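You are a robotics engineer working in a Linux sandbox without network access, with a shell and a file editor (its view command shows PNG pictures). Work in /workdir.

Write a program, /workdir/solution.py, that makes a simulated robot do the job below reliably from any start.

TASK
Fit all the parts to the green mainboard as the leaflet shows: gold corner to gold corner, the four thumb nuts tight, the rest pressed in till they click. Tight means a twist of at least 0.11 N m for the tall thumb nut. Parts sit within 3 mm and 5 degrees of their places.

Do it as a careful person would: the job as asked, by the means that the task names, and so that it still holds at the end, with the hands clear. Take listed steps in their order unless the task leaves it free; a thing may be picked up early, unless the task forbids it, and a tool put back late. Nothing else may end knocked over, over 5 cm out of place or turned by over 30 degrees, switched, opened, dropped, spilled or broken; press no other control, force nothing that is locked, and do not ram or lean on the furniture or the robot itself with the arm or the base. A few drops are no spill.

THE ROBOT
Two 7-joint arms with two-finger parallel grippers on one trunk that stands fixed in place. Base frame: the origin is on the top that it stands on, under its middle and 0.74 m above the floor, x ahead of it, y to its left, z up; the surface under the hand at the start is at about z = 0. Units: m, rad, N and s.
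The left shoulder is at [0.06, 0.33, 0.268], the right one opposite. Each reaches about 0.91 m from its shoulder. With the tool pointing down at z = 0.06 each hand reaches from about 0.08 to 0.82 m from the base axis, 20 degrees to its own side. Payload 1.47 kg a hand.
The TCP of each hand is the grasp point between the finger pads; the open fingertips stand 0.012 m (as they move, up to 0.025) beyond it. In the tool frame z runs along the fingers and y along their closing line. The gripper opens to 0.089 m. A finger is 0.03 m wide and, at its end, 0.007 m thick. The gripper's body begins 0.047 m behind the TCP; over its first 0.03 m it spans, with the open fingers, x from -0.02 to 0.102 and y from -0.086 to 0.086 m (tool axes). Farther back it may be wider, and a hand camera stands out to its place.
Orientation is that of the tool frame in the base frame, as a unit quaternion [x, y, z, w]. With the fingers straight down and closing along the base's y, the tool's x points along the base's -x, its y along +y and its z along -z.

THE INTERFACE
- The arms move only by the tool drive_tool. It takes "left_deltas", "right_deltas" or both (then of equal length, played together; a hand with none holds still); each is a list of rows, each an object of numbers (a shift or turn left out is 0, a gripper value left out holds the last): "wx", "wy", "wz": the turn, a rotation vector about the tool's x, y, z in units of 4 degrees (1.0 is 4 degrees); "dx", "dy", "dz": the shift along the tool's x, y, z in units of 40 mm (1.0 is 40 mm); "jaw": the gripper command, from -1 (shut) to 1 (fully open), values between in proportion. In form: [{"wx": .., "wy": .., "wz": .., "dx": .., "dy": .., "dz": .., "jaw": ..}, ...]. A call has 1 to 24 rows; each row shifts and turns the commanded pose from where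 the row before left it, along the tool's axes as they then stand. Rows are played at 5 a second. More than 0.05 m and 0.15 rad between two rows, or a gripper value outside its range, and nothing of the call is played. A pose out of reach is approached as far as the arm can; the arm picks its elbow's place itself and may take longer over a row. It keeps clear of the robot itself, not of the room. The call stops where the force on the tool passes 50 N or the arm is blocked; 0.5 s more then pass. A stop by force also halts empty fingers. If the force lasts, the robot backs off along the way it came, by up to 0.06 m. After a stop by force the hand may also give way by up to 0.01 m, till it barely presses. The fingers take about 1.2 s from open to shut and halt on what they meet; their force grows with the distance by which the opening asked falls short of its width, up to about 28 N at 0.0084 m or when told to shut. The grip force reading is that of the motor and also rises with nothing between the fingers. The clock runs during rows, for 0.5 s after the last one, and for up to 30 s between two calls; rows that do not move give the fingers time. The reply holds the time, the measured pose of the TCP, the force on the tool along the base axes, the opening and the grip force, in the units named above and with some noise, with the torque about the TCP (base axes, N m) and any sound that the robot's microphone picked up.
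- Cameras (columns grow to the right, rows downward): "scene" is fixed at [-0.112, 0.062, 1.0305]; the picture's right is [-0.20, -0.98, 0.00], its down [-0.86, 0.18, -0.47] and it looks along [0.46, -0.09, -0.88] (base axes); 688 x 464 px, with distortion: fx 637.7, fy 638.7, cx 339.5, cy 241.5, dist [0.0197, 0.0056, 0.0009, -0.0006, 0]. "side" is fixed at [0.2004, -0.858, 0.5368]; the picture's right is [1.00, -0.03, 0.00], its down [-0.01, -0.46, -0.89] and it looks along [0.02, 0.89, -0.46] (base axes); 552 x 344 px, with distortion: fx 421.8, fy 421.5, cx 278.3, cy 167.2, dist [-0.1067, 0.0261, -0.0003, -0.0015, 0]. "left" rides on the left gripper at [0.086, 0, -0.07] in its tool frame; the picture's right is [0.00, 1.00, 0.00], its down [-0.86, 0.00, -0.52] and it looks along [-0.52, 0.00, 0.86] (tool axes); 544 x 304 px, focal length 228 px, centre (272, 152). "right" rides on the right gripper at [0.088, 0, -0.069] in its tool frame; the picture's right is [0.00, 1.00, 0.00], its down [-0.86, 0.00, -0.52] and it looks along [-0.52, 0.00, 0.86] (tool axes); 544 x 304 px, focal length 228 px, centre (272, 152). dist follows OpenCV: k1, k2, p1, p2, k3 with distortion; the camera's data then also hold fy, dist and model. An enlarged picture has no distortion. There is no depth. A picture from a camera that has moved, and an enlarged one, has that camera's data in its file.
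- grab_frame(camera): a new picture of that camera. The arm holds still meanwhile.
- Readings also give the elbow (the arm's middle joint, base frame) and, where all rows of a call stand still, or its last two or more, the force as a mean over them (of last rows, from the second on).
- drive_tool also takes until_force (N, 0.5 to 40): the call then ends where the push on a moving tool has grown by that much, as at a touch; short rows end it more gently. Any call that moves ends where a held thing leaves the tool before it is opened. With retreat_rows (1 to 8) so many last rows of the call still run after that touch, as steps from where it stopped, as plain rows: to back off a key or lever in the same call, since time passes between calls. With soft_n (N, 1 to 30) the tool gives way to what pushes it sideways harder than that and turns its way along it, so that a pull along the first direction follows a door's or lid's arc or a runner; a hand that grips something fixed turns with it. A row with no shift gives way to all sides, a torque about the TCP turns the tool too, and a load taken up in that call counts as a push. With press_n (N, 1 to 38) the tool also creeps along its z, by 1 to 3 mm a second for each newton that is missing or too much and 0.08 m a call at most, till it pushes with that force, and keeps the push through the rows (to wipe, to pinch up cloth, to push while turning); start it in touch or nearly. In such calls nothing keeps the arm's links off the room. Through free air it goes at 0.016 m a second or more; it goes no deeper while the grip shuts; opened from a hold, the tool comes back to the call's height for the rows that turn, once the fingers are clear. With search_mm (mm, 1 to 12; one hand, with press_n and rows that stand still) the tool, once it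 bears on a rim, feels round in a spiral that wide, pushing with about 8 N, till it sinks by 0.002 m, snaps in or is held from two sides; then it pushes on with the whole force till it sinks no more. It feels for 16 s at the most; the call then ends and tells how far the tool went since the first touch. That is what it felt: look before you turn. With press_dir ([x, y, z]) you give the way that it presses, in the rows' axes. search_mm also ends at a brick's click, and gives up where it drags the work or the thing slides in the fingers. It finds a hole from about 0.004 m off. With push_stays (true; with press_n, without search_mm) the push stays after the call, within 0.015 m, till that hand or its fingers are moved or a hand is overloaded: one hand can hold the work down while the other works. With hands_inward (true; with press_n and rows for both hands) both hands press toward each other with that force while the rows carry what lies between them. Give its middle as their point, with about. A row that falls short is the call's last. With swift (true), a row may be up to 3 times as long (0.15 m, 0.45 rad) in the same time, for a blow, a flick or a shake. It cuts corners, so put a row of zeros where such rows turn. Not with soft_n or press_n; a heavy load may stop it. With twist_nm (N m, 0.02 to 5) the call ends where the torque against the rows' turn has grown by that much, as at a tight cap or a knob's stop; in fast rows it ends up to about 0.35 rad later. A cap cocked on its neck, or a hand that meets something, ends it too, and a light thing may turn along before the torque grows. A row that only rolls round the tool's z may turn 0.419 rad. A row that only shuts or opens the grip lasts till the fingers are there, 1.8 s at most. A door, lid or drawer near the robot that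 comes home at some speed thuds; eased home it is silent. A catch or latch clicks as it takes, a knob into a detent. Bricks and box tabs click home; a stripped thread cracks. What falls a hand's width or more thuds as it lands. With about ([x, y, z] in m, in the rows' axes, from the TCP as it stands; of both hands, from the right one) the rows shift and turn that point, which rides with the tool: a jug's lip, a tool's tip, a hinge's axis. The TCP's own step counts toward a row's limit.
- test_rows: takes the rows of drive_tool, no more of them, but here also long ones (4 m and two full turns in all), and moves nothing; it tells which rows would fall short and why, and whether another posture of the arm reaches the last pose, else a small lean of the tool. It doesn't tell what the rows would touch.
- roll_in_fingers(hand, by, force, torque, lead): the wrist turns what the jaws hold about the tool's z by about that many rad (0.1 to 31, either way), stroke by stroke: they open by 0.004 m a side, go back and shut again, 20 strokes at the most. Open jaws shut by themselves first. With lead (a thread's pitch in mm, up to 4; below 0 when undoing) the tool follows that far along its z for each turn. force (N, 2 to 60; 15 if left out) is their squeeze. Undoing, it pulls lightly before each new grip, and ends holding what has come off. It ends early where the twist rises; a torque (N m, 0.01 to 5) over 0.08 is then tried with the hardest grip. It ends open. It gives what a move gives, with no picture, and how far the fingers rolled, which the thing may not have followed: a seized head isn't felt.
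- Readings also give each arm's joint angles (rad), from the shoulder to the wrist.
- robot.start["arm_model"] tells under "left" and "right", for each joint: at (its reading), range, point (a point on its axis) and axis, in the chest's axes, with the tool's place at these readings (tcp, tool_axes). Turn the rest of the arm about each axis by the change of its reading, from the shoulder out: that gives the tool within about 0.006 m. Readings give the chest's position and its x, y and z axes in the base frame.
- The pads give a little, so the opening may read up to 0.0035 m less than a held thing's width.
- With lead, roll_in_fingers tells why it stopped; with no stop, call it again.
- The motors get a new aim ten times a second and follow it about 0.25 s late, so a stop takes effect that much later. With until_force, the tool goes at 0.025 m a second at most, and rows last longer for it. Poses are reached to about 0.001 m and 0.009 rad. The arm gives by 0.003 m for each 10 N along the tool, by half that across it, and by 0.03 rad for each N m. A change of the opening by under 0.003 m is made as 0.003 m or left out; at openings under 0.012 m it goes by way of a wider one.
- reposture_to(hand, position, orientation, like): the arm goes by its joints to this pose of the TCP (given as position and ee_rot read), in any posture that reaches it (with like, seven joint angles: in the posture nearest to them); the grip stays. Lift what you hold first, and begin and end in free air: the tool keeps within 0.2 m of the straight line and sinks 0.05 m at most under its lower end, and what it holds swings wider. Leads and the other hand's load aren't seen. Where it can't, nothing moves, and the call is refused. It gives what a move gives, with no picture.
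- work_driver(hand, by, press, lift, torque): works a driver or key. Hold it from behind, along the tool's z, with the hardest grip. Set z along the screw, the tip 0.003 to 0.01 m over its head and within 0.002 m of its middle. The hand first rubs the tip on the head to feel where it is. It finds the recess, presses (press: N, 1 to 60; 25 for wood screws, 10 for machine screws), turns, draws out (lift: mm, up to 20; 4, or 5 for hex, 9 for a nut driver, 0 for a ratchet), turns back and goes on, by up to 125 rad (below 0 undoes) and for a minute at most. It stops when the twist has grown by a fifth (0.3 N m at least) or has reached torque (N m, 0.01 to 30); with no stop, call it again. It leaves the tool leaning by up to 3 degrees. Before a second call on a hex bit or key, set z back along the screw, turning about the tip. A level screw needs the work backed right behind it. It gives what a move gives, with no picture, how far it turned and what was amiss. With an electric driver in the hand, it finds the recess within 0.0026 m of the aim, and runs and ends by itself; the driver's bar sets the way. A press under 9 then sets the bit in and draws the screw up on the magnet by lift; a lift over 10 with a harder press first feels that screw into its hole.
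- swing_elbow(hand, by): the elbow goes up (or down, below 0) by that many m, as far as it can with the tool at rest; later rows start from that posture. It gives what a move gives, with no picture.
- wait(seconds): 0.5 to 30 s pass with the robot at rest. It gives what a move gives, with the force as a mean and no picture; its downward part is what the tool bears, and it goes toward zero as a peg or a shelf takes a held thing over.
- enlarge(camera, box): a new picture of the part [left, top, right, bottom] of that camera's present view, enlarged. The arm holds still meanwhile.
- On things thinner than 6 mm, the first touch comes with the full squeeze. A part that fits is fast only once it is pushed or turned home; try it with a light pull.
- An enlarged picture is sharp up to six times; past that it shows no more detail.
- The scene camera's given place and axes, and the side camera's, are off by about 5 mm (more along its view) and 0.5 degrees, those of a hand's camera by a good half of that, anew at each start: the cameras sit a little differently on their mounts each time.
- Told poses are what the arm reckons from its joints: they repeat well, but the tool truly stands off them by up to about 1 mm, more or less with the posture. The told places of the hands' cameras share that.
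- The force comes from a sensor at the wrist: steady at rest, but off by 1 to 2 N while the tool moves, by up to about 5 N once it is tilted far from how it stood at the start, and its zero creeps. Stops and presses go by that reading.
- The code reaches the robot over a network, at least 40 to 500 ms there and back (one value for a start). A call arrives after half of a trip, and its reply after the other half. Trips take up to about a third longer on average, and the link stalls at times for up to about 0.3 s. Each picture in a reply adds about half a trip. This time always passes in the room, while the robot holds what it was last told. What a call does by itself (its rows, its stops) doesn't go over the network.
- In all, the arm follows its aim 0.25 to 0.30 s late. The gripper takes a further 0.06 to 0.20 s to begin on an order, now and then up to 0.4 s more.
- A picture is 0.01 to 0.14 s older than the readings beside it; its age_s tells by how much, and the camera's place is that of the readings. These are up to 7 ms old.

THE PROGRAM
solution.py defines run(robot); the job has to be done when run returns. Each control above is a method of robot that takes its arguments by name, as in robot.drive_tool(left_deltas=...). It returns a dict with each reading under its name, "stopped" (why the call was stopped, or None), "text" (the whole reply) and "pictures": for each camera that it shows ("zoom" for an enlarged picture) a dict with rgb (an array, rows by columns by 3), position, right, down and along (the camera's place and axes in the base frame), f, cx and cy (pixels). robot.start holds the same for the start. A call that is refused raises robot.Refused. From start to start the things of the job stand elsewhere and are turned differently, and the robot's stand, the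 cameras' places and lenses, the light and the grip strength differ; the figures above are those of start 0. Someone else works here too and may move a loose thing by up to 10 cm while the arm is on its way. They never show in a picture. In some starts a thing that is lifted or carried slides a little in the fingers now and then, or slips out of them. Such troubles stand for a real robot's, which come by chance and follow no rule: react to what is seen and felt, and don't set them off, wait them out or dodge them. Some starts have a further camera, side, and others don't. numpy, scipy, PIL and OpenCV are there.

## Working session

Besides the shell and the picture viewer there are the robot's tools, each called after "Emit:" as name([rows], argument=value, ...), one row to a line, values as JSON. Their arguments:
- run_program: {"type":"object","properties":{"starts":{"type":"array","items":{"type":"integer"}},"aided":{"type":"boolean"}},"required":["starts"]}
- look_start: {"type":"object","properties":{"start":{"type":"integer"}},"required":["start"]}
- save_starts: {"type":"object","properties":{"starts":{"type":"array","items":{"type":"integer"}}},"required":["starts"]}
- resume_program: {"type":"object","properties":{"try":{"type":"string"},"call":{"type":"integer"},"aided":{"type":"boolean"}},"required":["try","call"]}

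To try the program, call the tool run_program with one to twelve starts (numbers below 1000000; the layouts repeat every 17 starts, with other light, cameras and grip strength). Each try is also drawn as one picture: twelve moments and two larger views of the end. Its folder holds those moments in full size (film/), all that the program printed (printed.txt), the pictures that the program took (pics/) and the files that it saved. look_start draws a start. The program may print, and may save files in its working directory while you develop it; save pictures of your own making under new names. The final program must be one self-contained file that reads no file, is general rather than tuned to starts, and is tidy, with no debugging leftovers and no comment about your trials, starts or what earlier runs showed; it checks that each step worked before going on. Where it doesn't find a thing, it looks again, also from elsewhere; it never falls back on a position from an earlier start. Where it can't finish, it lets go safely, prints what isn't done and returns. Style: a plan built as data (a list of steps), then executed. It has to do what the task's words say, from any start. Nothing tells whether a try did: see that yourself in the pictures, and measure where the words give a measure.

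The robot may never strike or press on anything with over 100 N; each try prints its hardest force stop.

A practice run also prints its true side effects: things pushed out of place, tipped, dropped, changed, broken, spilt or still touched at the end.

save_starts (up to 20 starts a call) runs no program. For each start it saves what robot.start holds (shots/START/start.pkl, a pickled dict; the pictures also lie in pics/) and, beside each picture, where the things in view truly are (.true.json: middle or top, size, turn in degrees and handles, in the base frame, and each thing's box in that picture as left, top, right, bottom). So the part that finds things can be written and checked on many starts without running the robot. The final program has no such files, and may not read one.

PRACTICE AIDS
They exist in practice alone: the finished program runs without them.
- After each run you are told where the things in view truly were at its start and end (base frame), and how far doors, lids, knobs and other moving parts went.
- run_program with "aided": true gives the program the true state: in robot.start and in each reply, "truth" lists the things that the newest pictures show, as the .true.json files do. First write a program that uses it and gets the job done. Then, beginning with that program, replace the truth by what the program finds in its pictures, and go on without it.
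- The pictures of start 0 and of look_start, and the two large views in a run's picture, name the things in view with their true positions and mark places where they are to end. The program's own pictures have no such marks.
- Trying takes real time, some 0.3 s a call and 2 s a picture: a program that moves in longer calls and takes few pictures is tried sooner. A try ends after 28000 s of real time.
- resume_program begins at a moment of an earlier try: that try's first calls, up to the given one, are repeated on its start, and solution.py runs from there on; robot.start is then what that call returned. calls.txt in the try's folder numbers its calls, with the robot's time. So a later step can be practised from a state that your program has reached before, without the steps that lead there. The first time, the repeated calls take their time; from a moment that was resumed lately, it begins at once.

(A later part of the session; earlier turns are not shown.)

```bash
cd /workdir && cat src/50_hands.py
```

```text
# ---------------------------------------------------------------------------
# What is known of the bench, and moving the hands over it
# ---------------------------------------------------------------------------

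CLEARANCE = 14.0
FLOOR = 40.0
STANDOFF = 55.0
NO_TOOL = np.zeros((0, 4))
WAITING_PLACES = ((340, 420, 380, 20, 0), (190, 600, 400, 65, 0), (40, 640, 400, 95, 0),
                  (330, 400, 600, 15, 45))
WAITING_POSTURE = {"left": (-0.2, -0.6, -0.1, 2.1, 0, 1.6, 0), "right": (-0.5, -0.6, 0.1, 2.1, 0, 1.6, 0)}
JOINT_WEIGHTS = np.array([1.0, 1.0, 0.7, 0.7, 0.35, 0.35, 0.2])


class Setback(Exception):
    """Something did not go as planned, and the step has to be taken up afresh."""


@dataclass(eq=False)
class Part:
    """A part on the bench or in a hand.

    It has a step while it is at that step's socket; it is astray if it would not go home there.
    Misses and moves count how often it could not be taken, and how often it was put down.
    """
    kind: Kind
    pose: np.ndarray
    step: Step = None
    fast: bool = False
    astray: bool = False
    misses: int = 0
    moves: int = 0

    @property
    def centre(self):
        return apply(self.pose, self.kind.shape.centre)


class Bench:
    """The robot's last readings, and the things that have been seen on the bench."""

    def __init__(self, robot):
        self.robot, self.reply = robot, robot.start
        self.cameras = robot.start["pictures"]
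        self.board = self.overview = None
        self.camera_error = np.eye(4)
        self.fixtures = [(TRUNK, np.eye(4))]
        self.parts, self.mirages, self.traces = [], [], []
        self.hands = [Hand(self, side) for side in SIDES]
        self.rng = np.random.default_rng(0)

    def call(self, control, **arguments):
        CALLS[0] += 1  # DEV
        try:
            reply = getattr(self.robot, control)(**arguments)
        except self.robot.Refused as refusal:
            raise Setback(f"the robot refused {control}: {refusal}") from None
        self.reply = {**self.reply, **reply}
        for hand in self.hands:
            if hand.held:
                hand.held.pose = hand.pose @ hand.hold
        self.listen([line for line in reply["text"].splitlines() if line.startswith("heard")])
        return reply

    def listen(self, sounds):
        """A click tells that the part at the fingers has gone home, a pop that it has come out."""
        tips = np.array([apply(hand.pose, tip(hand.width) * Z) for hand in self.hands])
        for sound in re.findall("snap|click|pop", " ".join(sounds))[-1:]:
            parts = [p for p in self.parts if sound == "pop" or p.step and not p.fast]
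            if parts:
                part = min(parts, key=lambda p: p.kind.body.distance(apply(inverse(p.pose), tips)).min())
                if part.step is None or part.step.fastening in ("click", "press"):
                    part.fast = sound != "pop"

    def furnish(self, board, leaflet):
        self.board = board
        self.fixtures = [(TRUNK, np.eye(4)), leaflet] + [
            (shape, board) for shape in (BOARD, TRAY, MAT, PEDESTAL, HOLDERS, NEIGHBOURS, WALLS)]

    def things(self, but=()):
        return self.fixtures + [(p.kind.body, p.pose) for p in self.parts if p not in but]

    def obstacles(self, but=()):
        return self.things(but) + [(KEEP_OUT, np.eye(4))]

    def loose(self, kind=None):
        return [p for p in self.parts if p.step is None and kind in (None, p.kind)]

    def placed(self, step):
        """The part that is at this step's socket, or None."""
        return next((p for p in self.parts if p.step is step), None)

    def missing(self, kind):
        return sum(s.kind is kind for s in PLAN) - sum(p.kind is kind for p in self.parts)

    def lose(self, part, mirage=False):
        """Forget the part, but for the place at which to look for it first, or not to see it again."""
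        self.parts.remove(part)
        self.traces.append(apply(inverse(self.board), part.centre)[:2])
        self.mirages += [(part.kind, part.centre)] * mirage

    def fooled(self, kind, point):
        """Whether something at this point has been taken for a part of this kind before."""
        return any(k is kind and length((point - p)[:2]) < 15 for k, p in self.mirages)

    def level(self, point):
        """The height on which a thing would lie at this point."""
        x, y, _ = apply(inverse(self.board), point)
        return max((z for shape, z in ((MAT, 12), (TRAY, PCB_TOP), (PEDESTAL, 22))
                    if shape.distance(np.array([x, y, 10])) <= 0), default=0)


def moved_balls(T, shape):
    return np.c_[apply(T, shape.balls[:, :3]), shape.balls[:, 3]]


def apart(centres, radii, other_centres, other_radii):
    """For each set of spheres, its least distance from the other spheres."""
    squares = (dot(centres, centres)[..., None] + dot(other_centres, other_centres)[..., None, :]
               - 2 * centres @ other_centres.swapaxes(-1, -2))
    return (np.sqrt(np.abs(squares)) - radii[:, None] - other_radii).min((-1, -2))


class Hand:
    """One arm with its gripper and camera.

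    Its aim is the pose that it was last told; its trail are the postures that it came by.
    """

    def __init__(self, bench, side):
        self.bench, self.side = bench, side
        self.bias = np.zeros(3)
        self.camera_error = np.eye(4)
        self.held, self.hold, self.span, self.setbacks = None, None, 0.0, 0
        self.aim, self.trail, self.refused = self.pose, [], []

    def reading(self, name):
        return np.array(self.bench.reply[f"{self.side}_{name}"], float)

    @property
    def other(self):
        return self.bench.hands[1 - SIDES.index(self.side)]

    @property
    def pose(self):
        return pose(Rotation.from_quat(self.reading("ee_rot")).as_matrix(),
                    1000 * self.reading("position") + self.bias)

    @property
    def joints(self):
        return self.reading("joint angles")

    @property
    def width(self):
        return 1000 * float(self.reading("grip_width"))

    @property
    def tool_balls(self):
        """Spheres round the gripper and what it holds, in the tool's frame."""
        rows = gripper(self.width).balls
        return np.vstack([rows, moved_balls(self.hold, self.held.kind.body)]) if self.held else rows

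    @property
    def shoulder(self):
        """The spheres round that part of the arm which is in the way even as it waits."""
        return tuple(column[:3] for column in self.balls(WAITING_POSTURE[self.side], NO_TOOL))

    def balls(self, joints, tool=None):
        """Centres and radii of spheres round the arm and its tool."""
        tool = self.tool_balls if tool is None else tool
        frames = link_poses(self.side, joints)
        links = frames[..., BALL_LINKS, :3, :]
        centres = (links[..., :3] @ BALL_CENTRES[self.side][..., None])[..., 0] + links[..., 3]
        ends = tool[:, :3] @ frames[..., 6, :3, :3].swapaxes(-1, -2) + frames[..., 6, None, :3, 3]
        return np.concatenate([centres, ends], -2), np.r_[BALL_RADII, tool[:, 3]]

    def balls_at(self, *postures):
        """The spheres for all of these postures together."""
        return tuple(np.concatenate(column) for column in zip(*map(self.balls, postures)))

    def screens(self):
        """The shapes with which the arm and its gripper can stand in a camera's way."""
        links = Shape([rod(x, y, 1.7 * r, z - 0.8 * r, z + 0.8 * r)
                       for (x, y, z), r in zip(*self.balls(self.joints, NO_TOOL))])
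        return [(links, np.eye(4)), (gripper(self.width), self.pose)]

    def clearance(self, joints, tool=None, partner=None, floor=0.0):
        """How much room each posture leaves; partner is the other arm's spheres."""
        centres, radii = self.balls(joints, tool)
        points, size = centres[:, FOREARM], radii[FOREARM]
        room = np.minimum(nearness(points, self.bench.obstacles([self.held]), size + 2 * CLEARANCE),
                          points[..., 2] - floor)
        return np.minimum.reduce([
            (room - size).min(1), apart(centres, radii, *(partner or self.other.balls(self.other.joints))),
            apart(centres[:, WRIST], radii[WRIST], centres[:, UPPER_ARM], radii[UPPER_ARM])])

    def posture(self, T, near=None, tool=None, partner=None, room=CLEARANCE / 2):
        """The best free posture that puts the tool at T, and its cost; None if there is none."""
        start, pull = (self.joints, 0.04) if near is None else (near, 6.0)

        def rated(*last):
            q = postures(self.side, shift(*-self.bias) @ T, *last)
            return q, (strain(q) + pull * (((q - start) * JOINT_WEIGHTS) ** 2).sum(1)
                       + sum(3.0 * (np.abs(q - goal).max(1) < 0.3) for goal in self.refused))

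        q, cost = rated()
        if near is not None and len(q):
            finer, costs = rated(q[cost.argmin(), 6] + np.arange(-12, 13) * 0.005)
            q, cost = np.vstack([q, finer[costs.argmin()]]), np.r_[cost, costs.min()]
        best = np.argsort(cost)[:30:2] if near is None else np.argsort(cost)[:4]
        if not len(best):
            return None
        free = self.clearance(q[best], tool, partner)
        cost = np.where(free > room, cost[best] + np.maximum(1.5 * CLEARANCE - free, 0) / 20, np.inf)
        return (q[best[cost.argmin()]], cost.min()) if cost.min() < 8 else None

    def gate(self, T, joints, way, tool=None, partner=None):
        """The nearest pose from T along the way at which the tool is in free air, and its posture."""
        for reach in range(0, 101, 20):
            P = shift(*reach * way) @ T
            found = self.posture(P, joints, tool, partner, room=5)
            if found:
                return P, found[0]
        return None

    def waypoints(self, start, goal, partner):
        """Postures by which a route might lead, the likeliest first."""
        yield from (q for q in self.trail if np.abs(q - start).max() > 0.1)
        for q in (start, goal):
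            T = shift(*self.bias) @ link_poses(self.side, q)[6]
            for way in (Z, -T[:3, 2], unit(Z - X), unit(Z + 2 * X)):
                found = [q]
                for far in (40, 100, 170, 240):
                    found = found and self.posture(shift(*far * way) @ T, found[0], partner=partner)
                    yield from found[:1] if found else ()
            for share in (0.4, 1.0):
                yield np.r_[q[:4] + share * (WAITING_POSTURE[self.side][:4] - q[:4]), q[4:]]
        rng = self.bench.rng
        blends = start + np.clip(rng.uniform(-0.3, 1.3, (120, 1)), 0, 1) * (goal - start)
        yield from np.clip(blends + rng.normal(0, 0.35, (120, 7)) - 0.2 * np.eye(7)[1],
                           JOINT_LOW + 0.15, JOINT_HIGH - 0.15)

    def route(self, goal, effort=250, partner=None):
        """Postures that lead clear of everything from the present one to the goal, or None."""
        start = self.joints
        ends = link_poses(self.side, np.array([start, goal]))[:, 6]
        lowest = min((centres[:, 2] - radii).min() for centres, radii in map(self.balls, (start, goal)))
        floor = np.clip(lowest - CLEARANCE, 0, FLOOR)
        room = partial(self.clearance, partner=partner, floor=floor)
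        slack = room(np.array([start, goal])) - 1

        def passable(a, b):
            way = np.linspace(a, b, 4 + int(45 * np.abs((b - a) * JOINT_WEIGHTS).sum()))
            tool = link_poses(self.side, way)[:, 6]
            gone = np.linalg.norm(tool[:, None, :3, 3] - ends[:, :3, 3], axis=-1)
            needed = np.minimum(CLEARANCE, (slack + 0.12 * gone).min(1))
            return (room(way) > needed).all()

        if slack[1] < 0:
            return None
        if passable(start, goal):
            return [goal]
        if not effort:
            return None
        nodes = np.vstack([start, goal, *self.waypoints(start, goal, partner)])
        nodes = np.vstack([nodes[:2], nodes[2:][room(nodes[2:]) > CLEARANCE][:60]])
        lengths = np.linalg.norm((nodes[:, None] - nodes) * JOINT_WEIGHTS, axis=-1) + 0.3
        lengths[0, 1] = lengths[1, 0] = 0
        checked = set()
        for _ in range(effort):
            before = dijkstra(lengths, indices=1, return_predecessors=True)[1]
            path = [0]
            while before[path[-1]] >= 0:
                path.append(before[path[-1]])
            if len(path) == 1:
                break
            for edge in zip(path, path[1:]):
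                if edge not in checked and not passable(*nodes[list(edge)]):
                    lengths[edge] = lengths[edge[::-1]] = 0
                    break
                checked.add(edge)
            else:
                return list(nodes[path[1:]])
        return None

    def swing(self, goal, T=None, halvings=2):
        """Go straight by the joints, in stretches that keep the tool near its line."""
        way = np.linspace(self.joints, goal, 15)
        tool = link_poses(self.side, way)[:, 6]
        p = tool[:, :3, 3]
        told = tool[-1] if T is None else shift(*-self.bias) @ T
        reply = None
        if (length(p - np.linspace(p[0], p[-1], 15)).max() < 110 and np.abs(goal - way[0])[:6].max() < 1.7
                and p[:, 2].min() > min(p[0, 2], p[-1, 2]) - 25):
            try:
                reply = self.bench.call(
                    "reposture_to", hand=self.side, position=(told[:3, 3] / 1000).tolist(),
                    orientation=Rotation.from_matrix(told[:3, :3]).as_quat().tolist(), like=goal.tolist())
            except Setback:
                say('REFUSED', self.side, halvings, way[0].round(3).tolist(), goal.round(3).tolist(), 'other', self.other.joints.round(3).tolist())  # DEV
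                halvings -= 1
                if halvings < 0:
                    self.refused.append(goal)
                    raise
        if reply is None:
            self.swing(way[7], None, halvings)
            return self.swing(goal, T, halvings)
        self.settle(reply, shift(*self.bias) @ told)
        if np.abs(self.joints - goal).max() > 0.15: say('OFF GOAL', (self.joints - goal).round(2))  # DEV
        if reply["stopped"]:
            raise Setback(f"the {self.side} arm was stopped: {reply['stopped']}")
        if length(self.balls(self.joints)[0] - self.balls(goal)[0]).max() > 90:
            self.refused.append(goal)
            raise Setback(f"the {self.side} arm has taken another posture than planned")

    def travel(self, T, route):
        """Go through free air along the route, which ends at the pose T."""
        self.trail = [self.joints, *route, *self.trail][:8]
        for q in route[:-1]:
            self.swing(q)
        self.swing(route[-1], T)

    def settle(self, reply, aim):
        """Note where a move has left the hand, and whether it still has its load."""
        stopped = reply["stopped"] or ""
        self.aim = self.pose if stopped and "row's line" not in stopped else aim
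        log(self, reply, aim)  # DEV
        if self.held and ("left the tool" in stopped or self.width < 0.5 * self.span):
            part, self.held = self.held, None
            if part.step is None:
                self.bench.lose(part)
            raise Setback(f"the {part.kind.name} slipped out of the fingers")

    def slide(self, T, step=12.0, rest=2, **options):
        """Move the tool along a straight line to T."""
        twist = rotvec(self.aim[:3, :3].T @ T[:3, :3])
        way = T[:3, 3] - self.aim[:3, 3]
        count = max(min(np.linalg.norm(way) / step, 24 - rest), np.linalg.norm(twist) / 0.05, 1)
        count = min(int(np.ceil(count)), 24 - rest)
        rows, R = [], self.aim[:3, :3]
        for _ in range(count):
            values = np.r_[R.T @ way / 40, np.degrees(twist) / 4] / count
            rows.append(dict(zip(("dx", "dy", "dz", "wx", "wy", "wz"), values.tolist())))
            R = R @ Rotation.from_rotvec(twist / count).as_matrix()
        reply = self.bench.call("drive_tool", **{f"{self.side}_deltas": rows + [{}] * rest}, **options)
        if reply["stopped"]:
            gone = unit(way) * (unit(way) @ (self.pose - self.aim)[:3, 3])
            T = self.pose if length(twist) > 0.03 else shift(*gone) @ self.aim
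        self.settle(reply, T)

    def set_opening(self, width):
        jaw = float(np.clip(2 * width / FULL_OPENING - 1, -1, 1))
        self.settle(self.bench.call("drive_tool", **{f"{self.side}_deltas": [{"jaw": jaw}]}), self.aim)

    def enter(self, T, joints, way):
        """Travel to the nearest free pose along the way from T; an idle other arm makes room."""
        other = self.other
        gate = self.gate(T, joints, way, partner=None if other.held else other.shoulder)
        for place in (0, 1, 3) if gate else ():
            if not other.held:
                with suppress(Setback):
                    other.stand_by(self.balls_at(joints, gate[1]), place)
            route = self.clearance(joints[None], NO_TOOL)[0] > 0 and self.route(gate[1])
            if route:
                return self.travel(gate[0], route)
        self.refused.append(joints)
        raise Setback(f"no room for the {self.side} hand to come near")

    def advance(self, T, **options):
        """Slide to T, ready to stop at a touch; tell whether the tool got there."""
        if distance(self.aim, T) > 0.1 or angle_between(self.aim, T) > 0.1:
            self.slide(T, **{"step": 4.0, "until_force": 7.0, **options})
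        return distance(self.pose, T) < 3

    def adjust(self, T, **options):
        """Advance to where a new look at a held part calls for; a great turn needs a new plan."""
        if angle_between(self.aim, T) > 10:
            raise Setback("the part has turned in the fingers")
        return self.advance(T, **options)

    def withdraw(self, least, way=None):
        """Back off along the way or the fingers, at least so far, into free air."""
        way = -self.pose[:3, 2] if way is None else way
        T = shift(*least * way) @ self.aim
        self.slide((self.gate(T, self.joints, way) or (T,))[0], step=8.0, rest=0)

    def let_go(self, opening):
        self.held = None
        self.set_opening(opening)
        self.withdraw(STANDOFF)

    def stand_by(self, partner=None, first=0, insist=True):
        """Take the arm out of the way, to its own side; if need be, an idle other arm goes first."""
        s = 1 if self.side == "left" else -1
        for x, y, z, yaw, pitch in WAITING_PLACES[first:]:
            T = shift(x, s * y, z) @ turn(Z, s * yaw) @ turn(Y, -pitch) @ turn(X, 180)
            found = self.posture(T, partner=partner, room=CLEARANCE)
            if found and np.abs(self.joints - found[0]).max() < 0.15:
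                return
            route = found and self.route(found[0])
            if route:
                return self.travel(T, route)
        if insist and not self.other.held:
            self.other.stand_by(insist=False)
            return self.stand_by(partner, first, False)
        raise Setback(f"no free way for the {self.side} arm to a place where it can wait")
```

```bash
cd /workdir && cat src/70_grasps.py
```

```text
# ---------------------------------------------------------------------------
# Choosing how to hold a part
# ---------------------------------------------------------------------------

MOST_LEAN = {"lay": 16, "press": 16, "click": 46, "screw": 46}
HAND_OVER_COST, MOVING_COST = 3.0, 8.5


@dataclass(eq=False)
class Approach:
    """Grasps that share one attitude R of the tool, in the part's frame.

    The part takes up the span between the jaws; if they come askew it may turn and give way
    down to the least width. For each grasp there is the TCP's place, the cost of its weakness,
    and how far off the part's upright axis the pads bear.
    """
    R: np.ndarray
    span: float
    least: float
    places: np.ndarray
    costs: np.ndarray
    levers: np.ndarray

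    @property
    def askew(self):
        return self.span > self.least + 0.01

    @property
    def likeliest(self):
        return pose(self.R, self.places[self.costs.argmin()])

    def feelers(self, width, which):
        """For each of these grasps, the points of the fingers that are likeliest to meet something."""
        return self.places[which, None] + finger_points(width) @ self.R.T


@dataclass
class Grasp:
    """G is the tool's pose in the part's frame.

    For each of the sites that it was chosen for, it has the arm's posture and the opening
    with which the jaws come or go.
    """
    cost: float
    hand: Hand
    approach: Approach
    G: np.ndarray
    sites: list
    joints: list
    openings: list

    @property
    def span(self):
        return self.approach.span


def lean(R):
    """The angle of the tool's z from straight down."""
    return np.degrees(np.arccos(np.clip(-R[2, 2], -1, 1)))


def opening_for(span, margin):
    return float(np.clip(span + 2 * margin, 12.4, FULL_OPENING))


@lru_cache(None)
def finger_points(width):
    w, t = width / 2, tip(width)
    return np.vstack([lattice(np.linspace(-PAD_HALF, PAD_HALF, 5), [-w - 7, -w, w, w + 7], [t]),
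                      lattice([-PAD_HALF, PAD_HALF], [-w - 3.5, w + 3.5], t - np.array([8, 18, 30, 41])),
                      lattice([-8, 8], [-w - 13.5, w + 13.5], [t - 8])])


def flat_approaches(kind, solid, axis, skew):
    """The approaches to one pair of faces of a solid, from all round, turned by the skew."""
    grip = Shape([solid])
    plane, half = np.delete(np.eye(3), axis, 0), np.delete(grip.half[0], axis)
    edge, across = (half < 1) | [grip.round[0], False], np.eye(3)[axis] * grip.half[0]
    face = lattice(*([0.0] if is_edge else np.linspace(-h, h, 21) for h, is_edge in zip(half, edge)))
    inside = np.where(edge, 99, half - np.abs(face)).min(1)
    steps = np.clip(half / 5, 1.0, 6.0)
    tips = lattice(*(s * np.arange(-((h + 17) // s), (h + 17) // s + 1) for h, s in zip(half, steps)))
    y = skew[:, axis]
    span, face = 2 * np.abs(y) @ grip.half[0], grip.mid[0] + face @ plane
    tips, t = grip.mid[0] + tips @ plane @ skew.T, tip(span)
    pads = lattice(np.linspace(-1, 1, 6) * (PAD_HALF + 1.5), [-span / 2 - 1, span / 2 + 1],
                   t + 1.5 - np.r_[0:30:2.5, 30:70:7])
    for angle in np.radians(np.arange(0, 360, 15)):
        z = skew @ (np.cos(angle) * plane[0] + np.sin(angle) * plane[1])
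        R = np.stack([np.cross(y, z), y, z], 1)
        depth, aside = ((tips @ e)[:, None] - face @ e for e in (z, R[:, 0]))
        within = np.minimum(np.minimum(depth, 41 - depth) - abs(across @ z),
                            PAD_HALF - np.abs(aside) - abs(across @ R[:, 0]))
        bite = 2 * np.minimum(within, inside).max(1)
        keep = np.flatnonzero((bite > 2.9) & (depth.max(1) < t + 40))
        keep = keep[kind.body.nearness((tips[keep] - t * z)[:, None] + pads @ R.T, 1.0).min(1) > 0.9]
        share = (within[keep] > 0) / (within[keep] > 0).sum(1, keepdims=True)
        middle = share @ face
        spread = np.sqrt(np.abs(share @ dot(face, face) - dot(middle, middle))) + 1
        costs = ((5.5 / bite[keep]) ** 2 + np.abs(dot(share, aside[keep])) / 40 + dot(share, depth[keep]) / 20
                 + kind.mass * length(middle - kind.body.centre) / spread)
        if len(keep):
            yield Approach(R, span, grip.extent[axis], tips[keep] - t * z, costs, length(middle[:, :2]))


@lru_cache(None)
def approaches(kind, askew=0):
    """All the ways to hold a part of this kind, with the jaws square or so many degrees askew."""
    found = []
    for rank, (solid, axis) in enumerate(kind.grips):
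        spins = [rotation(Z, a) for a in range(0, 180 if solid[7] else 1, 15)]
        axes = [e for e in np.delete(np.eye(3), axis, 0) if not (solid[7] and e[2])]
        skews = [rotation(e, a) for e in axes for a in (-askew, askew)] if askew else [np.eye(3)]
        flat = [a for skew in skews for a in flat_approaches(kind, solid, axis, skew)]
        for a, S in itertools.product(flat, spins):
            spun = replace(a, places=(a.places @ S.T).astype(np.float32), costs=a.costs + 0.15 * rank)
            found += [replace(spun, R=S @ a.R @ rotation(Z, flip)) for flip in (0, 180)]
    return found


def crowding(fixed, loose=3.0):
    """The cost of passing at these gaps by things that are fixed and by things that can yield."""
    cost = 0.25 * np.maximum(2.5 - fixed, 0) ** 2 + 0.2 * np.maximum(3 - loose, 0) ** 2
    return np.where((fixed > 0.2) & (loose > -4), cost + 3 * np.maximum(1 - fixed, 0), np.inf)


class Site:
    """A pose T of a part, and what it costs to have the fingers round the part there."""

    def __init__(self, bench, parts, T, margins, arms):
        self.parts, self.T, self.margins, self.arms, self.estimates = parts, T, margins, arms, {}
        self.fixed = bench.obstacles(parts + bench.loose())
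        self.loose = [(p.kind.body, p.pose) for p in bench.loose() if p not in parts]

    def reach(self, hand, G, opening):
        """The hand's posture for the grasp G and its cost, if it can come there."""
        T, partner = self.T @ G, hand.other.shoulder
        found = hand.posture(T, tool=NO_TOOL, partner=partner)
        if found and hand.gate(T @ shift(z=-STANDOFF), found[0], -T[:3, 2], gripper(opening).balls, partner):
            return found[0], found[1] / 2
        return None, np.inf

    def arm(self, hand, approach):
        """About what the hand's posture costs for any of the approach's grasps."""
        key = (hand, *(self.T[:3, :3] @ approach.R + 0.00123).round(2).ravel())
        if key not in self.arms:
            self.arms[key] = self.reach(hand, approach.likeliest, opening_for(approach.span, self.margins[0]))[1]
        return self.arms[key]

    def rough(self, approach, which=slice(None)):
        """A quick estimate of the cost for each of these grasps of the approach."""
        if approach not in self.estimates:
            up = self.T[2, :3]
            low = self.T[2, 3] + approach.places @ up + (gripper(approach.span).wire @ (up @ approach.R)).min()
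            self.estimates[approach] = costs = crowding(low)
            above = np.isfinite(costs)
            if above.any():
                points = apply(self.T, approach.feelers(opening_for(approach.span, self.margins[-1]), above))
                costs[above] += crowding(*(nearness(points, things, 3.0).min(1) for things in (self.fixed, self.loose)))
        return self.estimates[approach][which]

    def cost(self, width, T):
        fixed = gap(gripper(width), T, self.fixed)
        return float(crowding(fixed, gap(gripper(width), T, self.loose) if fixed > 0 else 0))

    def exact(self, G, span):
        """The cost of the grasp G with the opening that suits it best, and that opening."""
        T, best = self.T @ G, (np.inf, 0.0)
        shut = self.cost(span, T)
        for rank, margin in enumerate(self.margins):
            opening, cost, tightness = opening_for(span, margin), shut, 0.4 * rank ** 2
            for back in (0, 15, 40):
                if cost + tightness < best[0]:
                    cost = max(cost, self.cost(opening, T @ shift(z=-back)))
            best = min(best, (cost + tightness, opening))
        return best


class Sharing:
    """What it costs to have the fingers round a part that the other hand holds too, by G."""

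    def __init__(self, G, span):
        self.G, self.span = G, span

    def reach(self, hand, G, opening):
        return None, 0.0

    def arm(self, hand, approach):
        """The cost of the two grippers' bodies being close."""
        body = gripper(20).balls[:, 2] < -60
        own, other = (moved_balls(T, gripper(20))[body] for T in (approach.likeliest, self.G))
        room = apart(own[:, :3], own[:, 3], other[:, :3], other[:, 3])
        return max(30 - room, 0) / 20 if room > 0 else np.inf

    def rough(self, approach, which):
        return crowding(np.minimum(*(
            nearness(approach.feelers(approach.span + own, which), [(fingers(self.span + 10 - own), self.G)], 4.0).min(1)
            for own in (0, 10))) - 1)

    def exact(self, G, span):
        least = 4.0
        for back, (A, a, B, b) in itertools.product((0, 20), ((G, span, self.G, self.span), (self.G, self.span, G, span))):
            if least > 1:
                least = gap(gripper(opening_for(a, 5)), A @ shift(z=-back), [(gripper(b), B)], least)
        return float(crowding(least - 1)), opening_for(span, 5)


def grasping(hand, approach, costs, sites):
    """The option of using one of the approach's grasps at all of these sites."""
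    for site in sites:
        yield costs.min()
        costs = costs + site.arm(hand, approach)
        yield costs.min()
        which = np.flatnonzero(costs < costs.min() + 6)
        which = which[::1 + len(which) // 150] if isinstance(site, Sharing) else which
        before, costs = costs, np.full(len(costs), np.inf)
        costs[which] = before[which] + site.rough(approach, which)

    def in_full(i):
        G, cost, openings = pose(approach.R, approach.places[i]), costs[i], []
        for site in sites:
            yield cost
            extra, opening = site.exact(G, approach.span)
            cost, openings = cost + extra, openings + [opening]
        yield cost
        joints, efforts = zip(*(site.reach(hand, G, opening) for site, opening in zip(sites, openings)))
        if sum(efforts) < np.inf:
            yield Grasp(cost, hand, approach, G, sites, joints, openings)

    yield from best_first(in_full(i) for i in np.argsort(costs)[:6])


def seats(bench, step):
    """The poses in which the part is in its place."""
    ways = step.kind.symmetry or 12
    return [bench.board @ shift(*step.seat) @ turn(Z, 360 * k / ways) for k in range(ways)]


def seat_sites(bench, parts, step):
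    arms = {}
    return [Site(bench, parts, T, (4.5, 2.5), arms) for T in seats(bench, step)]


def seating_costs(approach, step, leeway=0):
    """What each of the approach's grasps costs for putting the part into its socket.

    Under a push, a part tips easily if the jaws close along its plug.
    """
    angle = lean(approach.R)
    tipping = 3 * abs(approach.R[:, 1] @ step.kind.blade) * (step.fastening == "click")
    return approach.costs + approach.levers / 12 + tipping + (
        (angle / 30) ** 2 if angle < MOST_LEAN[step.fastening] + leeway else np.inf)


def upright_grasps(hand, step, sites):
    """For each depth, the best upright grasps with which the hand can seat the part, and their costs."""
    for a in approaches(step.kind):
        if lean(a.R) < 1:
            site = min(sites, key=lambda s: s.arm(hand, a))
            costs = seating_costs(a, step) + site.rough(a) + site.arm(hand, a)
            depths = a.places[:, 2].round(1)
            for depth in np.unique(depths[costs < costs.min() + 2])[::-2]:
                i = np.where(depths == depth, costs, np.inf).argmin()
                yield costs[i], Sharing(pose(a.R, a.places[i]), a.span)


def plan_pick(bench, parts, step):
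    """The best grasp for picking one of the parts up, so that one hand or the other can seat it.

    Failing that, it is a grasp with which to move the part to a better place.
    The more has gone wrong with a part, the more chance has a say, so that it is not just repeated.
    """
    sites = [Site(bench, [part], part.pose, (6.0, 3.5, 2.0), {}) for part in parts]
    sockets = seat_sites(bench, parts, step)
    moving_cost = MOVING_COST + 3 * max(part.moves for part in parts)
    takers = lru_cache(None)(lambda hand: list(upright_grasps(hand.other, step, sockets)))

    def passing(hand, site, a, costs):
        yield costs.min()
        yield from best_first(grasping(hand, a, costs + cost, [site, sharing]) for cost, sharing in takers(hand)
                              if abs(a.R[:, 1] @ sharing.G[:3, 1]) % 0.999 < 0.01)

    def picking(site, a):
        troubles = site.parts[0].misses + site.parts[0].moves
        base = 0.8 * (lean(site.T[:3, :3] @ a.R) / 45) ** 2 + troubles * (0.2 + 0.8 * bench.rng.random())
        direct, indirect, moving = (base + costs for costs in (
            seating_costs(a, step), a.costs + HAND_OVER_COST, a.costs + moving_cost))
        cheapest = moving if a.askew else np.minimum(direct, indirect)
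        yield cheapest.min()
        yield (cheapest + site.rough(a)).min()
        options = [grasping(hand, a, moving, [site]) for hand in bench.hands]
        for hand in bench.hands * (not a.askew):
            options += [grasping(hand, a, direct, [site, socket]) for socket in sockets]
            options += [passing(hand, site, a, indirect)]
        yield from best_first(options)

    def coming(askew):
        extra = askew / 20
        yield (moving_cost + extra) * (askew > 0)
        yield from best_first(picking(site, replace(a, costs=a.costs + extra))
                              for site in sites for a in approaches(step.kind, askew)
                              if lean(site.T[:3, :3] @ a.R) < 76)

    return choose(map(coming, (0, 12, 24, 36)), moving_cost + 15)


def plan_seating(hand, step):
    """How the hand can seat its part as it holds it now, if it can."""
    G = inverse(hand.hold)
    held = Approach(G[:3, :3], hand.span, hand.span, G[None, :3, 3], np.zeros(1), np.zeros(1))
    return choose(grasping(hand, held, seating_costs(held, step, 8), [site])
                  for site in seat_sites(hand.bench, [hand.held], step))


def plan_taking(giver, step):
    """The best grasp with which the other hand can take the part over and seat it."""
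    sharing, sites = Sharing(inverse(giver.hold), giver.span), seat_sites(giver.bench, [giver.held], step)
    return choose(grasping(giver.other, a, seating_costs(a, step), [sharing, site])
                  for a in approaches(step.kind) if lean(a.R) < MOST_LEAN[step.fastening] for site in sites)
```

```bash
cd /workdir && cat src/80_handling.py src/85_fitting.py
```

```text
# ---------------------------------------------------------------------------
# Picking parts up, handing them over and putting them down
# ---------------------------------------------------------------------------

def frame_size(kind):
    return max(85.0, 1.5 * kind.shape.radius + 30)


def clarity(shape, T, views, others):
    """How well the pictures bear out what they show of a shape, which the fingers may half hide."""
    edges, colours, seen = judge(shape, T, views, others)
    return edges * np.sqrt(colours) * min(1.0, seen / 0.25)


def confirm(hand, part):
    """Take a last look at the part before reaching for it."""
    shape, others = part.kind.shape, hand.bench.things([part])
    view = photograph(hand.bench, hand, part.centre, frame_size(part.kind))
    T = fit(shape, part.pose, [view], (0.8, 0.8, 0.3, 1, 1, 1), (1.5, 1.0, 0.6, 0.4), others)
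    change = apply(T, shape.centre) - part.centre
    say('CONFIRM', f'{clarity(shape, T, [view], others):.2f}', np.array(judge(shape, T, [view], others)), change)  # DEV
    if judge(shape, T, [view], others)[2] > 0.25:
        if clarity(shape, T, [view], others) < (FAIR if part.kind.twins else PLAUSIBLE) or length(change) > 3:
            hand.bench.lose(part)
            raise Setback(f"the {part.kind.name} is no longer as it was seen")
        part.pose = shift(*change[:2]) @ part.pose


def close_on(hand, part, grasp):
    """Slide the open fingers round the part and take it.

    If it is only to be moved, any firm hold will do.
    """
    T, least, casual = part.pose @ grasp.G, grasp.approach.least, len(grasp.sites) == 1
    if hand.advance(T):
        hand.set_opening(0)
        if (0.6 * least if casual else least - 3.5) < hand.width < grasp.span + 2.5 + 5 * casual:
            x, _, z = (inverse(hand.pose) @ T)[:3, 3]
            hand.held, hand.hold, hand.setbacks = part, shift(x, 0, z) @ inverse(grasp.G), 0
            hand.span = hand.width if casual else grasp.span
            return
    part.misses += part is not hand.other.held
    hand.let_go(grasp.openings[0])
    raise Setback(f"the fingers did not get round the {part.kind.name}")


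def pick_up(grasp):
    hand, site = grasp.hand, grasp.sites[0]
    part, hover = site.parts[0], site.T @ grasp.G @ shift(z=-STANDOFF)
    hand.set_opening(grasp.openings[0])
    hand.enter(hover, grasp.joints[0], -hover[:3, 2])
    hand.advance(hover)
    confirm(hand, part)
    close_on(hand, part, grasp)
    hand.slide(shift(z=14) @ hand.aim, step=3.0, rest=0)
    open_above = all(gap(shape, shift(z=z) @ T, site.fixed) > 0.5 for z in (15, 35, 55)
                     for shape, T in ((gripper(grasp.span), hand.pose), (part.kind.body, part.pose)))
    hand.withdraw(30, Z if open_above else None)


def spun(part, T, views, others):
    """The pose T of a round part, spun as a picture from below shows its plug, or else as it was."""
    below = [view for view in views if unit(apply(inverse(T), view.eye))[2] < -0.4]
    model = part.pose
    if part.kind is BEEPER and below:
        model = max((fit(BEEPER_PLUG, P, below, (0.6, 0.6, 0.6, 1, 1, 8), (1.0, 0.6, 0.4, 0.3), others, P)
                     for P in (T @ turn(Z, angle) for angle in range(-90, 90, 12))),
                    key=lambda P: clarity(BEEPER_PLUG, P, below, others))
    R = T[:3, :3].T @ model[:3, :3]
    return T @ turn(Z, np.degrees(np.arctan2(R[1, 0] - R[0, 1], R[0, 0] + R[1, 1])))


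def inspect(hand, views, thorough):
    """Tell from the pictures how the hand holds its part."""
    part, others, rng = hand.held, hand.bench.things([hand.held]), hand.bench.rng
    shape, pivot = part.kind.shape, hand.pose @ shift(z=tip(hand.span) - 6)
    play, clear = (2.2, 0.8, 2.2, 2, 6, 3), partial(clarity, shape, views=views, others=others)
    T = fit(shape, part.pose, views, play, (2.0, 1.3, 0.8, 0.5), others, pivot)
    first = clear(T)  # DEV
    if thorough or clear(T) < SURE:
        T = polish(shape, T, views, others, rng, play, pivot=pivot)[1]
    if clear(T) < SURE:
        T = polish(shape, T, views, others, rng, (6, 0.8, 6, 2, 18, 8), 40, pivot)[1]
    if thorough:
        twins = [polish(shape, fit(shape, T @ twin, views, play, others=others, pivot=pivot), views,
                        others, rng, play, pivot=pivot)[1] for twin in part.kind.twins]
        if twins: say('TWINS', f'{clear(T):.2f}', np.array([clear(P) for P in twins]))  # DEV
        T = max([T] + twins, key=lambda P: clear(P) + 0.06 * (P is T))
    T = fit(shape, T, views, play, (0.6, 0.4, 0.35), others, pivot, 400)
    if part.kind in (NUT, BEEPER):
        T = spun(part, T, views, others)
    say('INSPECT', f'{first:.2f} {clear(T):.2f}', [np.array(judge(shape, T, [v], others)) for v in views], 'moved', apply(inverse(pivot) @ T @ inverse(part.pose), pivot[:3, 3]), np.degrees(pivot[:3, :3].T @ rotvec(T[:3, :3] @ part.pose[:3, :3].T)), bf(T), NN[0])  # DEV
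    if clear(T) < PLAUSIBLE:
        raise Setback(f"the {part.kind.name} cannot be made out in the fingers")
    part.pose, hand.hold = T, inverse(hand.pose) @ T


def both_views(bench, part):
    return [photograph(bench, hand, part.centre, frame_size(part.kind)) for hand in bench.hands]


def meeting(giver, G):
    """Where to hold the part for the other hand to come to G: its pose M, and both arms' postures."""
    bench, taker, own = giver.bench, giver.other, inverse(giver.hold)
    across = unit(own[:3, 2] - G[:3, 2]) * (1 if giver.side == "left" else -1)
    level = Rotation.align_vectors([-Y], [across])[0].as_matrix()
    tool = taker.tool_balls

    def meeting_at(x, y, z, yaw, roll):
        R = rotation(Z, yaw) @ rotation(Y, roll) @ level
        M = pose(R, (x, y, z)) @ shift(*-giver.held.kind.body.centre)
        over_board = TRAY.distance(apply(inverse(bench.board), (x, y, 20))) < 30
        cost = (sum((lean(M @ P) / 70) ** 2 for P in (own, G)) + abs(yaw) / 150 + abs(y) / 500
                + z / 300 + 0.8 * over_board + 0.3 * bench.rng.random())
        yield cost
        first = giver.posture(M @ own, partner=taker.shoulder, room=CLEARANCE)
        yield cost + first[1] / 2 if first else np.inf
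        T, partner = M @ G, giver.balls(first[0])
        second = taker.posture(T, None, tool, giver.balls(first[0], NO_TOOL), CLEARANCE)
        gate = second and taker.gate(T @ shift(z=-STANDOFF), second[0], -T[:3, 2], tool, partner)
        cost += (first[1] + second[1]) / 2 if gate else np.inf
        for effort, extra in ((0, 0.0), (30, 0.5)):
            yield cost + extra
            if giver.route(first[0], effort, taker.shoulder) and taker.route(gate[1], effort, partner):
                yield SimpleNamespace(cost=cost + extra, M=M, giver=first[0], taker=second[0])

    best = choose(itertools.starmap(meeting_at, itertools.product(
        (260, 360), (-220, -110, 0, 110, 220), (150, 230), (-30, 0, 30), range(0, 360, 30))), 7.0)
    if best is None:
        raise Setback("the hands cannot meet")
    say('MEET', f'{best.cost:.1f}', bf(best.M))  # DEV
    return best


def present(giver, G, opening):
    """Hold the part out, and have the other hand look at it from short of the pose G."""
    taker, part = giver.other, giver.held
    with suppress(Setback):
        taker.stand_by()
    taker.set_opening(opening)
    place = meeting(giver, G)
    giver.enter(place.M @ inverse(giver.hold), place.giver, Z)
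    hover = part.pose @ G @ shift(z=-STANDOFF)
    taker.enter(hover, place.taker, -hover[:3, 2])
    inspect(giver, both_views(giver.bench, part), True)


def show_plug(hand):
    """Let the other hand's camera see from below which way the held part's plug runs."""
    x = unit(hand.hold[0, :3] * [1, 1, 0])
    present(hand, pose(np.stack([x, np.cross(Z, x), Z], 1), -25 * Z), 60.0)
    hand.other.stand_by()


def hand_over(giver, step, grasp):
    """Pass the part to the other hand."""
    bench, taker, part = giver.bench, giver.other, giver.held
    present(giver, grasp.G, grasp.openings[0])
    grasp = choose([grasping(taker, grasp.approach, seating_costs(grasp.approach, step),
                             [Sharing(inverse(giver.hold), giver.span), grasp.sites[1]])])
    if grasp is None:
        raise Setback(f"the {part.kind.name} has shifted in the fingers")
    taker.adjust(part.pose @ grasp.G @ shift(z=-35))
    inspect(giver, both_views(bench, part), False)
    close_on(taker, part, grasp)
    giver.let_go(opening_for(giver.span, 5))
    giver.stand_by()


def put_down(hand):
    """Lay the part down on a free and level patch of the bench, if possible within both hands' reach."""
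    bench, part = hand.bench, hand.held
    body, things = part.kind.body, bench.obstacles([part])
    upright = hand.pose if lean(hand.pose) < 55 else turn(X, 180)
    disc = lattice(*[np.linspace(-1, 1, 9)] * 2) * (body.radius + 40)

    def laying(spot, level, yaw, cost):
        yield cost
        T = pose(rotation(Z, yaw) @ upright[:3, :3])
        points = np.vstack([apply(T @ hand.hold, body.wire), apply(T, fingers(hand.span).wire)])
        T[:3, 3] = spot - np.r_[apply(T @ hand.hold, body.centre)[:2], points[:, 2].min() - level - 1]
        above = shift(z=5) @ T
        room = min(gap(body, above @ hand.hold, things, 5.0), gap(gripper(hand.span + 16), above, things, 5.0))
        yield cost + 5 - room if room > 2 else np.inf
        found = hand.posture(shift(z=30) @ T, partner=hand.other.shoulder)
        cost += 5 - room + found[1] if found else np.inf
        yield cost
        second = hand.other.posture(shift(z=30) @ T @ turn(Z, 90), None, NO_TOOL, hand.shoulder)
        yield SimpleNamespace(cost=cost + (second[1] if second else 2), T=T, joints=found[0])

    options = []
    for spot in apply(bench.board, lattice(np.arange(-280, 456, 35), np.arange(-230, 111, 34), [0])):
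        level, points = bench.level(spot), spot + np.c_[disc, 0 * disc[:, 0]]
        if spot[0] > 150 and level < 20:
            blocked = nearness(points + (level + 6) * Z, things, 5.0) < 5
            edge = MAT.distance(apply(inverse(bench.board), points + 5 * Z)) * (level > 0) > 0
            weight = 1 / (length(disc) + 15) ** 2
            cost = (10 * weight @ (blocked | edge) / weight.sum() + abs(spot[1]) / 400
                    + part.moves * bench.rng.random())
            options += [laying(spot, level, yaw, cost + abs(yaw) / 400) for yaw in range(-135, 181, 45)]
    best = choose(options)
    if best is None:
        raise Setback(f"no place to put the {part.kind.name} down")
    say('LAY', f'{best.cost:.1f}', bf(best.T))  # DEV
    hand.enter(shift(z=30) @ best.T, best.joints, Z)
    hand.advance(shift(z=12) @ best.T)
    hand.advance(shift(z=-8) @ best.T, step=2.0, until_force=3.0)
    part.moves += 1
    hand.let_go(opening_for(hand.span, 8))


def fetch(bench, step):
    """Find a part for the step and pick it up; one that has got onto the board comes first."""
    if bench.traces or not bench.loose(step.kind):
        search(bench, lambda: bench.missing(step.kind) == 0)
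    parts = sorted(bench.loose(step.kind), key=lambda p: distance(p.pose, seats(bench, step)[0]))
    if not parts:
        raise Setback(f"the {step.kind.name} is not to be found")
    parts = [p for p in parts if bench.level(p.centre) == PCB_TOP][:1] or parts
    grasp = len(parts) > 1 and plan_pick(bench, parts, step)
    part = grasp.sites[0].parts[0] if grasp else parts[bench.rng.integers(len(parts))]
    hand = grasp.hand if grasp else nearer_hand(bench, part.centre)
    hand.other.stand_by()
    examine(hand, part)
    if in_socket(bench, part, step) and not part.astray:
        part.step = step
        return
    grasp = plan_pick(bench, [part], step)
    if grasp is None:
        part.misses += 1
        raise Setback(f"the fingers cannot get at the {part.kind.name}")
    say('PICK', grasp.hand.side, f'c{grasp.cost:.1f}', [type(s).__name__ for s in grasp.sites], f'tilt {lean(part.pose @ grasp.G):.0f}/{lean(grasp.G):.0f}', grasp.span, grasp.openings, apply(grasp.G, [0, 0, tip(grasp.span)]))  # DEV
    pick_up(grasp)
    if grasp.approach.askew:
        put_down(grasp.hand)
        raise Setback(f"the {part.kind.name} had to be moved to a place with more room")
# ---------------------------------------------------------------------------
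# Putting parts into their sockets, and fastening them
# ---------------------------------------------------------------------------

TIGHT = 0.18
THREAD_PITCH = 0.8


def socket_depth(step):
    return step.kind.mouth - step.seat[2]


def misfit(bench, part, step):
    """How far the part is from its place: sideways, upward, and in degrees."""
    seat = min(seats(bench, step), key=lambda T: angle_between(T, part.pose))
    offset = part.pose[:3, 3] - seat[:3, 3]
    angle = angle_between(seat, part.pose) if step.kind.symmetry else lean(-part.pose)
    return length(offset[:2]), offset[2], angle


def in_socket(bench, part, step):
    aside, high, angle = misfit(bench, part, step)
    return aside < 3 and -3 < high < max(socket_depth(step) - 1.5, 3.0) and angle < 12


def board_views(bench, part):
    """Both hands' pictures of the part, squared up with the board round it."""
    views, pivot = both_views(bench, part), shift(*part.pose[:2, 3], PCB_TOP)
    for view in views:
        T = fit(BOARD, bench.board, [view], (0.8, 0.8, 0.6, 0.15, 0.15, 0.15), (1.5, 1.0, 0.6, 0.4),
                [(p.kind.body, p.pose) for p in bench.parts], pivot, 2000)
        say('ANCHOR', apply(bench.board @ inverse(T), pivot[:3, 3]) - pivot[:3, 3], f'{angle_between(T, bench.board):.2f}')  # DEV
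        view.T = bench.board @ inverse(T) @ view.T
    return views


def watch(hand, part, seat, joints):
    """Have the other hand's camera watch the part from the side as it goes down to the seat."""
    body = part.kind.body
    points = shuffled(body.wire[body.wire[:, 2] < body.low[2] + 16])[:20]
    target = np.vstack([apply(part.pose, points), apply(shift(z=8) @ seat, points)])
    find_view(hand.other, target, frame_size(part.kind), [hand.pose @ LENS], 55, [part], 260.0,
              hand.balls_at(hand.joints, joints))


def push(hand, part, forces, floor):
    """Push the part down ever harder, with the hand at the floor at most, till it clicks.

    A loaded arm gives way outward from its base, so the push leans toward the base.
    """
    inward = unit((SHOULDER[hand.side] - hand.pose[:3, 3]) * [1, 1, 0])
    for force in forces:
        if not part.fast:
            way = 0.25 * force * inward - (max(hand.pose[2, 3] - floor, 0) + 0.7 * force + 3) * Z
            hand.slide(shift(*way) @ hand.aim, step=0.8, until_force=force)
            if distance(hand.aim, hand.pose) > 2:
                hand.slide(hand.pose, step=4.0)


def line_up(hand, point):
    """Nudge the hand sideways till its part is right over the point."""
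    for _ in range(4):
        miss = (point - hand.held.pose[:3, 3])[:2]
        if length(miss) > 0.35:
            hand.advance(shift(*0.7 * miss) @ hand.aim, step=1.0)


def insert(grasp, step):
    """Bring the held part into its socket, push it home if it is to click, and let go."""
    hand, site, depth = grasp.hand, grasp.sites[0], socket_depth(step)
    bench, part, seat = hand.bench, hand.held, site.T

    def over(height):
        return shift(z=height) @ seat @ inverse(hand.hold)

    hand.enter(over(depth + 15), grasp.joints[0], Z)
    watch(hand, part, seat, grasp.joints[0])
    inspect(hand, both_views(bench, part), True)
    opening = site.exact(inverse(hand.hold), hand.span)[1] or opening_for(hand.span, 2.5)
    hand.adjust(over(part.pose[2, 3] - seat[2, 3]))
    part.step, part.fast, part.astray = step, False, False
    for attempt in range(5):
        hand.adjust(over(depth + 4))
        inspect(hand, board_views(bench, part), attempt > 0)
        hand.adjust(over(depth + 2), step=1.0)
        spiral = rotation(Z, 137 * attempt + 60 * hand.setbacks) @ X * 0.5 * np.sqrt(attempt)
        line_up(hand, seat[:3, 3] + spiral)
        hand.advance(shift(z=-depth - 8) @ hand.aim, step=0.8, until_force=6.0)
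        say('DOWN', np.array(misfit(bench, part, step)), bf(part.pose), depth)  # DEV
        aside, high, _ = misfit(bench, part, step)
        if step.fastening == "click":
            if aside < 2.2 and high < depth + 3.6:
                push(hand, part, (15, 22, 29)[:2 + (attempt > 2)], over(0)[2, 3])
            say('PUSHED', part.fast, np.array(misfit(bench, part, step)))  # DEV
            if part.fast:
                break
            inspect(hand, board_views(bench, part), True)
            aside, high, _ = misfit(bench, part, step)
        if aside < 3 and high < max(depth - 2.2, 2.8):
            break
        hand.slide(shift(z=max(depth + 4 - high, 3)) @ hand.aim, step=2.0)
    else:
        hand.withdraw(20, Z)
        raise Setback(f"the {part.kind.name} does not go in")
    hand.let_go(opening)


def deliver(bench, step):
    """Take the part that a hand holds to its socket, by way of the other hand if need be."""
    for _ in range(2):
        hand = next(h for h in bench.hands if h.held)
        if step.kind is BEEPER and plan_seating(hand, step):
            show_plug(hand)
        grasp = plan_seating(hand, step)
        if grasp:
            return insert(grasp, step)
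        grasp = plan_taking(hand, step)
        if grasp is None:
            break
        say('TAKE', f'c{grasp.cost:.1f} tilt {lean(grasp.G):.0f}', grasp.span, apply(grasp.G, [0, 0, tip(grasp.span)]))  # DEV
        hand_over(hand, step, grasp)
    put_down(next(h for h in bench.hands if h.held))
    raise Setback(f"the {step.kind.name} has been put down, to be taken anew")


def come_over(bench, part, span, depth):
    """Bring a hand over the seated part, upright; the hand, and its pose with the tips so deep."""
    body, seat = part.kind.body, seats(bench, part.step)[0]
    top = max(s[5] for s in body.solids if s[0] < 0 < s[1] and s[2] < 0 < s[3])
    seat = min(seats(bench, part.step), key=lambda T: angle_between(T, part.pose)) if part.kind.symmetry else seat
    site = Site(bench, [part], shift(z=misfit(bench, part, part.step)[1]) @ seat, (5.0,), {})
    long_way = np.eye(3)[body.extent[:2].argmax()]
    options = []
    for yaw, hand in itertools.product(range(0, 360, 30), bench.hands):
        R = rotation(Z, yaw) @ rotation(X, 180)
        a = Approach(R, span, span, np.array([[0, 0, top - depth + tip(span)]]), np.zeros(1), np.zeros(1))
        options.append(grasping(hand, a, a.costs + (span == 0) * (1 - abs(R[:, 1] @ long_way)), [site]))
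    grasp = choose(options)
    if grasp is None:
        raise Setback(f"no hand can get at the seated {part.kind.name}")
    hand, T = grasp.hand, site.T @ grasp.G
    hand.set_opening(span and grasp.openings[0])
    hand.enter(shift(z=depth + 15) @ T, grasp.joints[0], Z)
    return hand, T


def press_home(bench, part):
    """Press on the part with the shut fingers till it clicks."""
    hand, T = come_over(bench, part, 0.0, 0.0)
    hand.advance(shift(z=4) @ T)
    hand.advance(shift(z=-8) @ T, step=0.8, until_force=5.0)
    push(hand, part, (15, 24, 34), T[2, 3] - max(misfit(bench, part, part.step)[1], 0))
    say('PRESSED', part.fast, (inverse(T) @ hand.pose)[:3, 3])  # DEV
    hand.withdraw(STANDOFF, Z)
    return hand


def screw_down(bench, part):
    """Turn the nut till it is tight."""
    hand, T = come_over(bench, part, 20.0, 11.0)
    stops = []
    for _ in range(6 * hand.advance(T)):
        reply = bench.call("roll_in_fingers", hand=hand.side, by=25.0, torque=TIGHT, lead=THREAD_PITCH)
        hand.settle(reply, hand.pose)
        stops.append("torque asked" in (reply["stopped"] or ""))
        if stops[-2:] == [True, True] or reply["stopped"] and not stops[-1]:
            break
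    part.fast |= stops[-2:] == [True, True]
    hand.withdraw(STANDOFF, Z)
    return hand


def close_in(bench, part):
    """Bring both hands' cameras to a part at its socket."""
    hand = nearer_hand(bench, part.centre)
    hand.other.stand_by()
    target = apply(part.pose, shuffled(part.kind.body.wire)[:30])
    find_view(hand, target, frame_size(part.kind), but=[part])
    watch(hand, part, part.pose, hand.joints)


def check(bench, part):
    """See that the part is in its socket; tell whether it is right down in its place."""
    shape, others, views = part.kind.shape, bench.things([part]), board_views(bench, part)
    seat = min(seats(bench, part.step), key=lambda T: angle_between(T, part.pose))
    clear = partial(clarity, shape, views=views, others=others)
    part.pose = max((fit(shape, T, views, (1, 1, 1.5, 2, 2, 2), (1.5, 1.0, 0.6, 0.4), others)
                     for T in (seat, part.pose)), key=clear)
    if clear(part.pose) < SURE:
        part.pose = polish(shape, part.pose, views, others, bench.rng)[1]
    if not part.fast:
        part.pose = marked_way(part.kind, part.pose, views, others)
    aside, high, angle = misfit(bench, part, part.step)
    say('CHECK', part.kind.name, f'{clear(part.pose):.2f}', bf(part.pose), np.array([aside, high, angle]), part.fast, NN[0])  # DEV
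    if clear(part.pose) > PLAUSIBLE and in_socket(bench, part, part.step):
        return aside < 2.2 and high < 1.5 and angle < 4
    if part.fast:
        part.pose = seat
        return False
    part.step = None
    raise Setback(f"the {part.kind.name} does not sit in its place")


def fasten(bench, part):
    """Make sure that the part is in its place, and fast; if it will not go home, it is astray."""
    fastening = part.step.fastening
    for tries_left in (2, 1, 0):
        down = check(bench, part)
        part.fast |= down and fastening == "lay"
        if part.fast and (down or fastening != "screw" or not tries_left):
            return
        if tries_left:
            hand = (screw_down if fastening == "screw" else press_home)(bench, part)
            watch(hand, part, part.pose, hand.joints)
    part.step, part.astray = None, True
    raise Setback(f"the {part.kind.name} does not go home")
```

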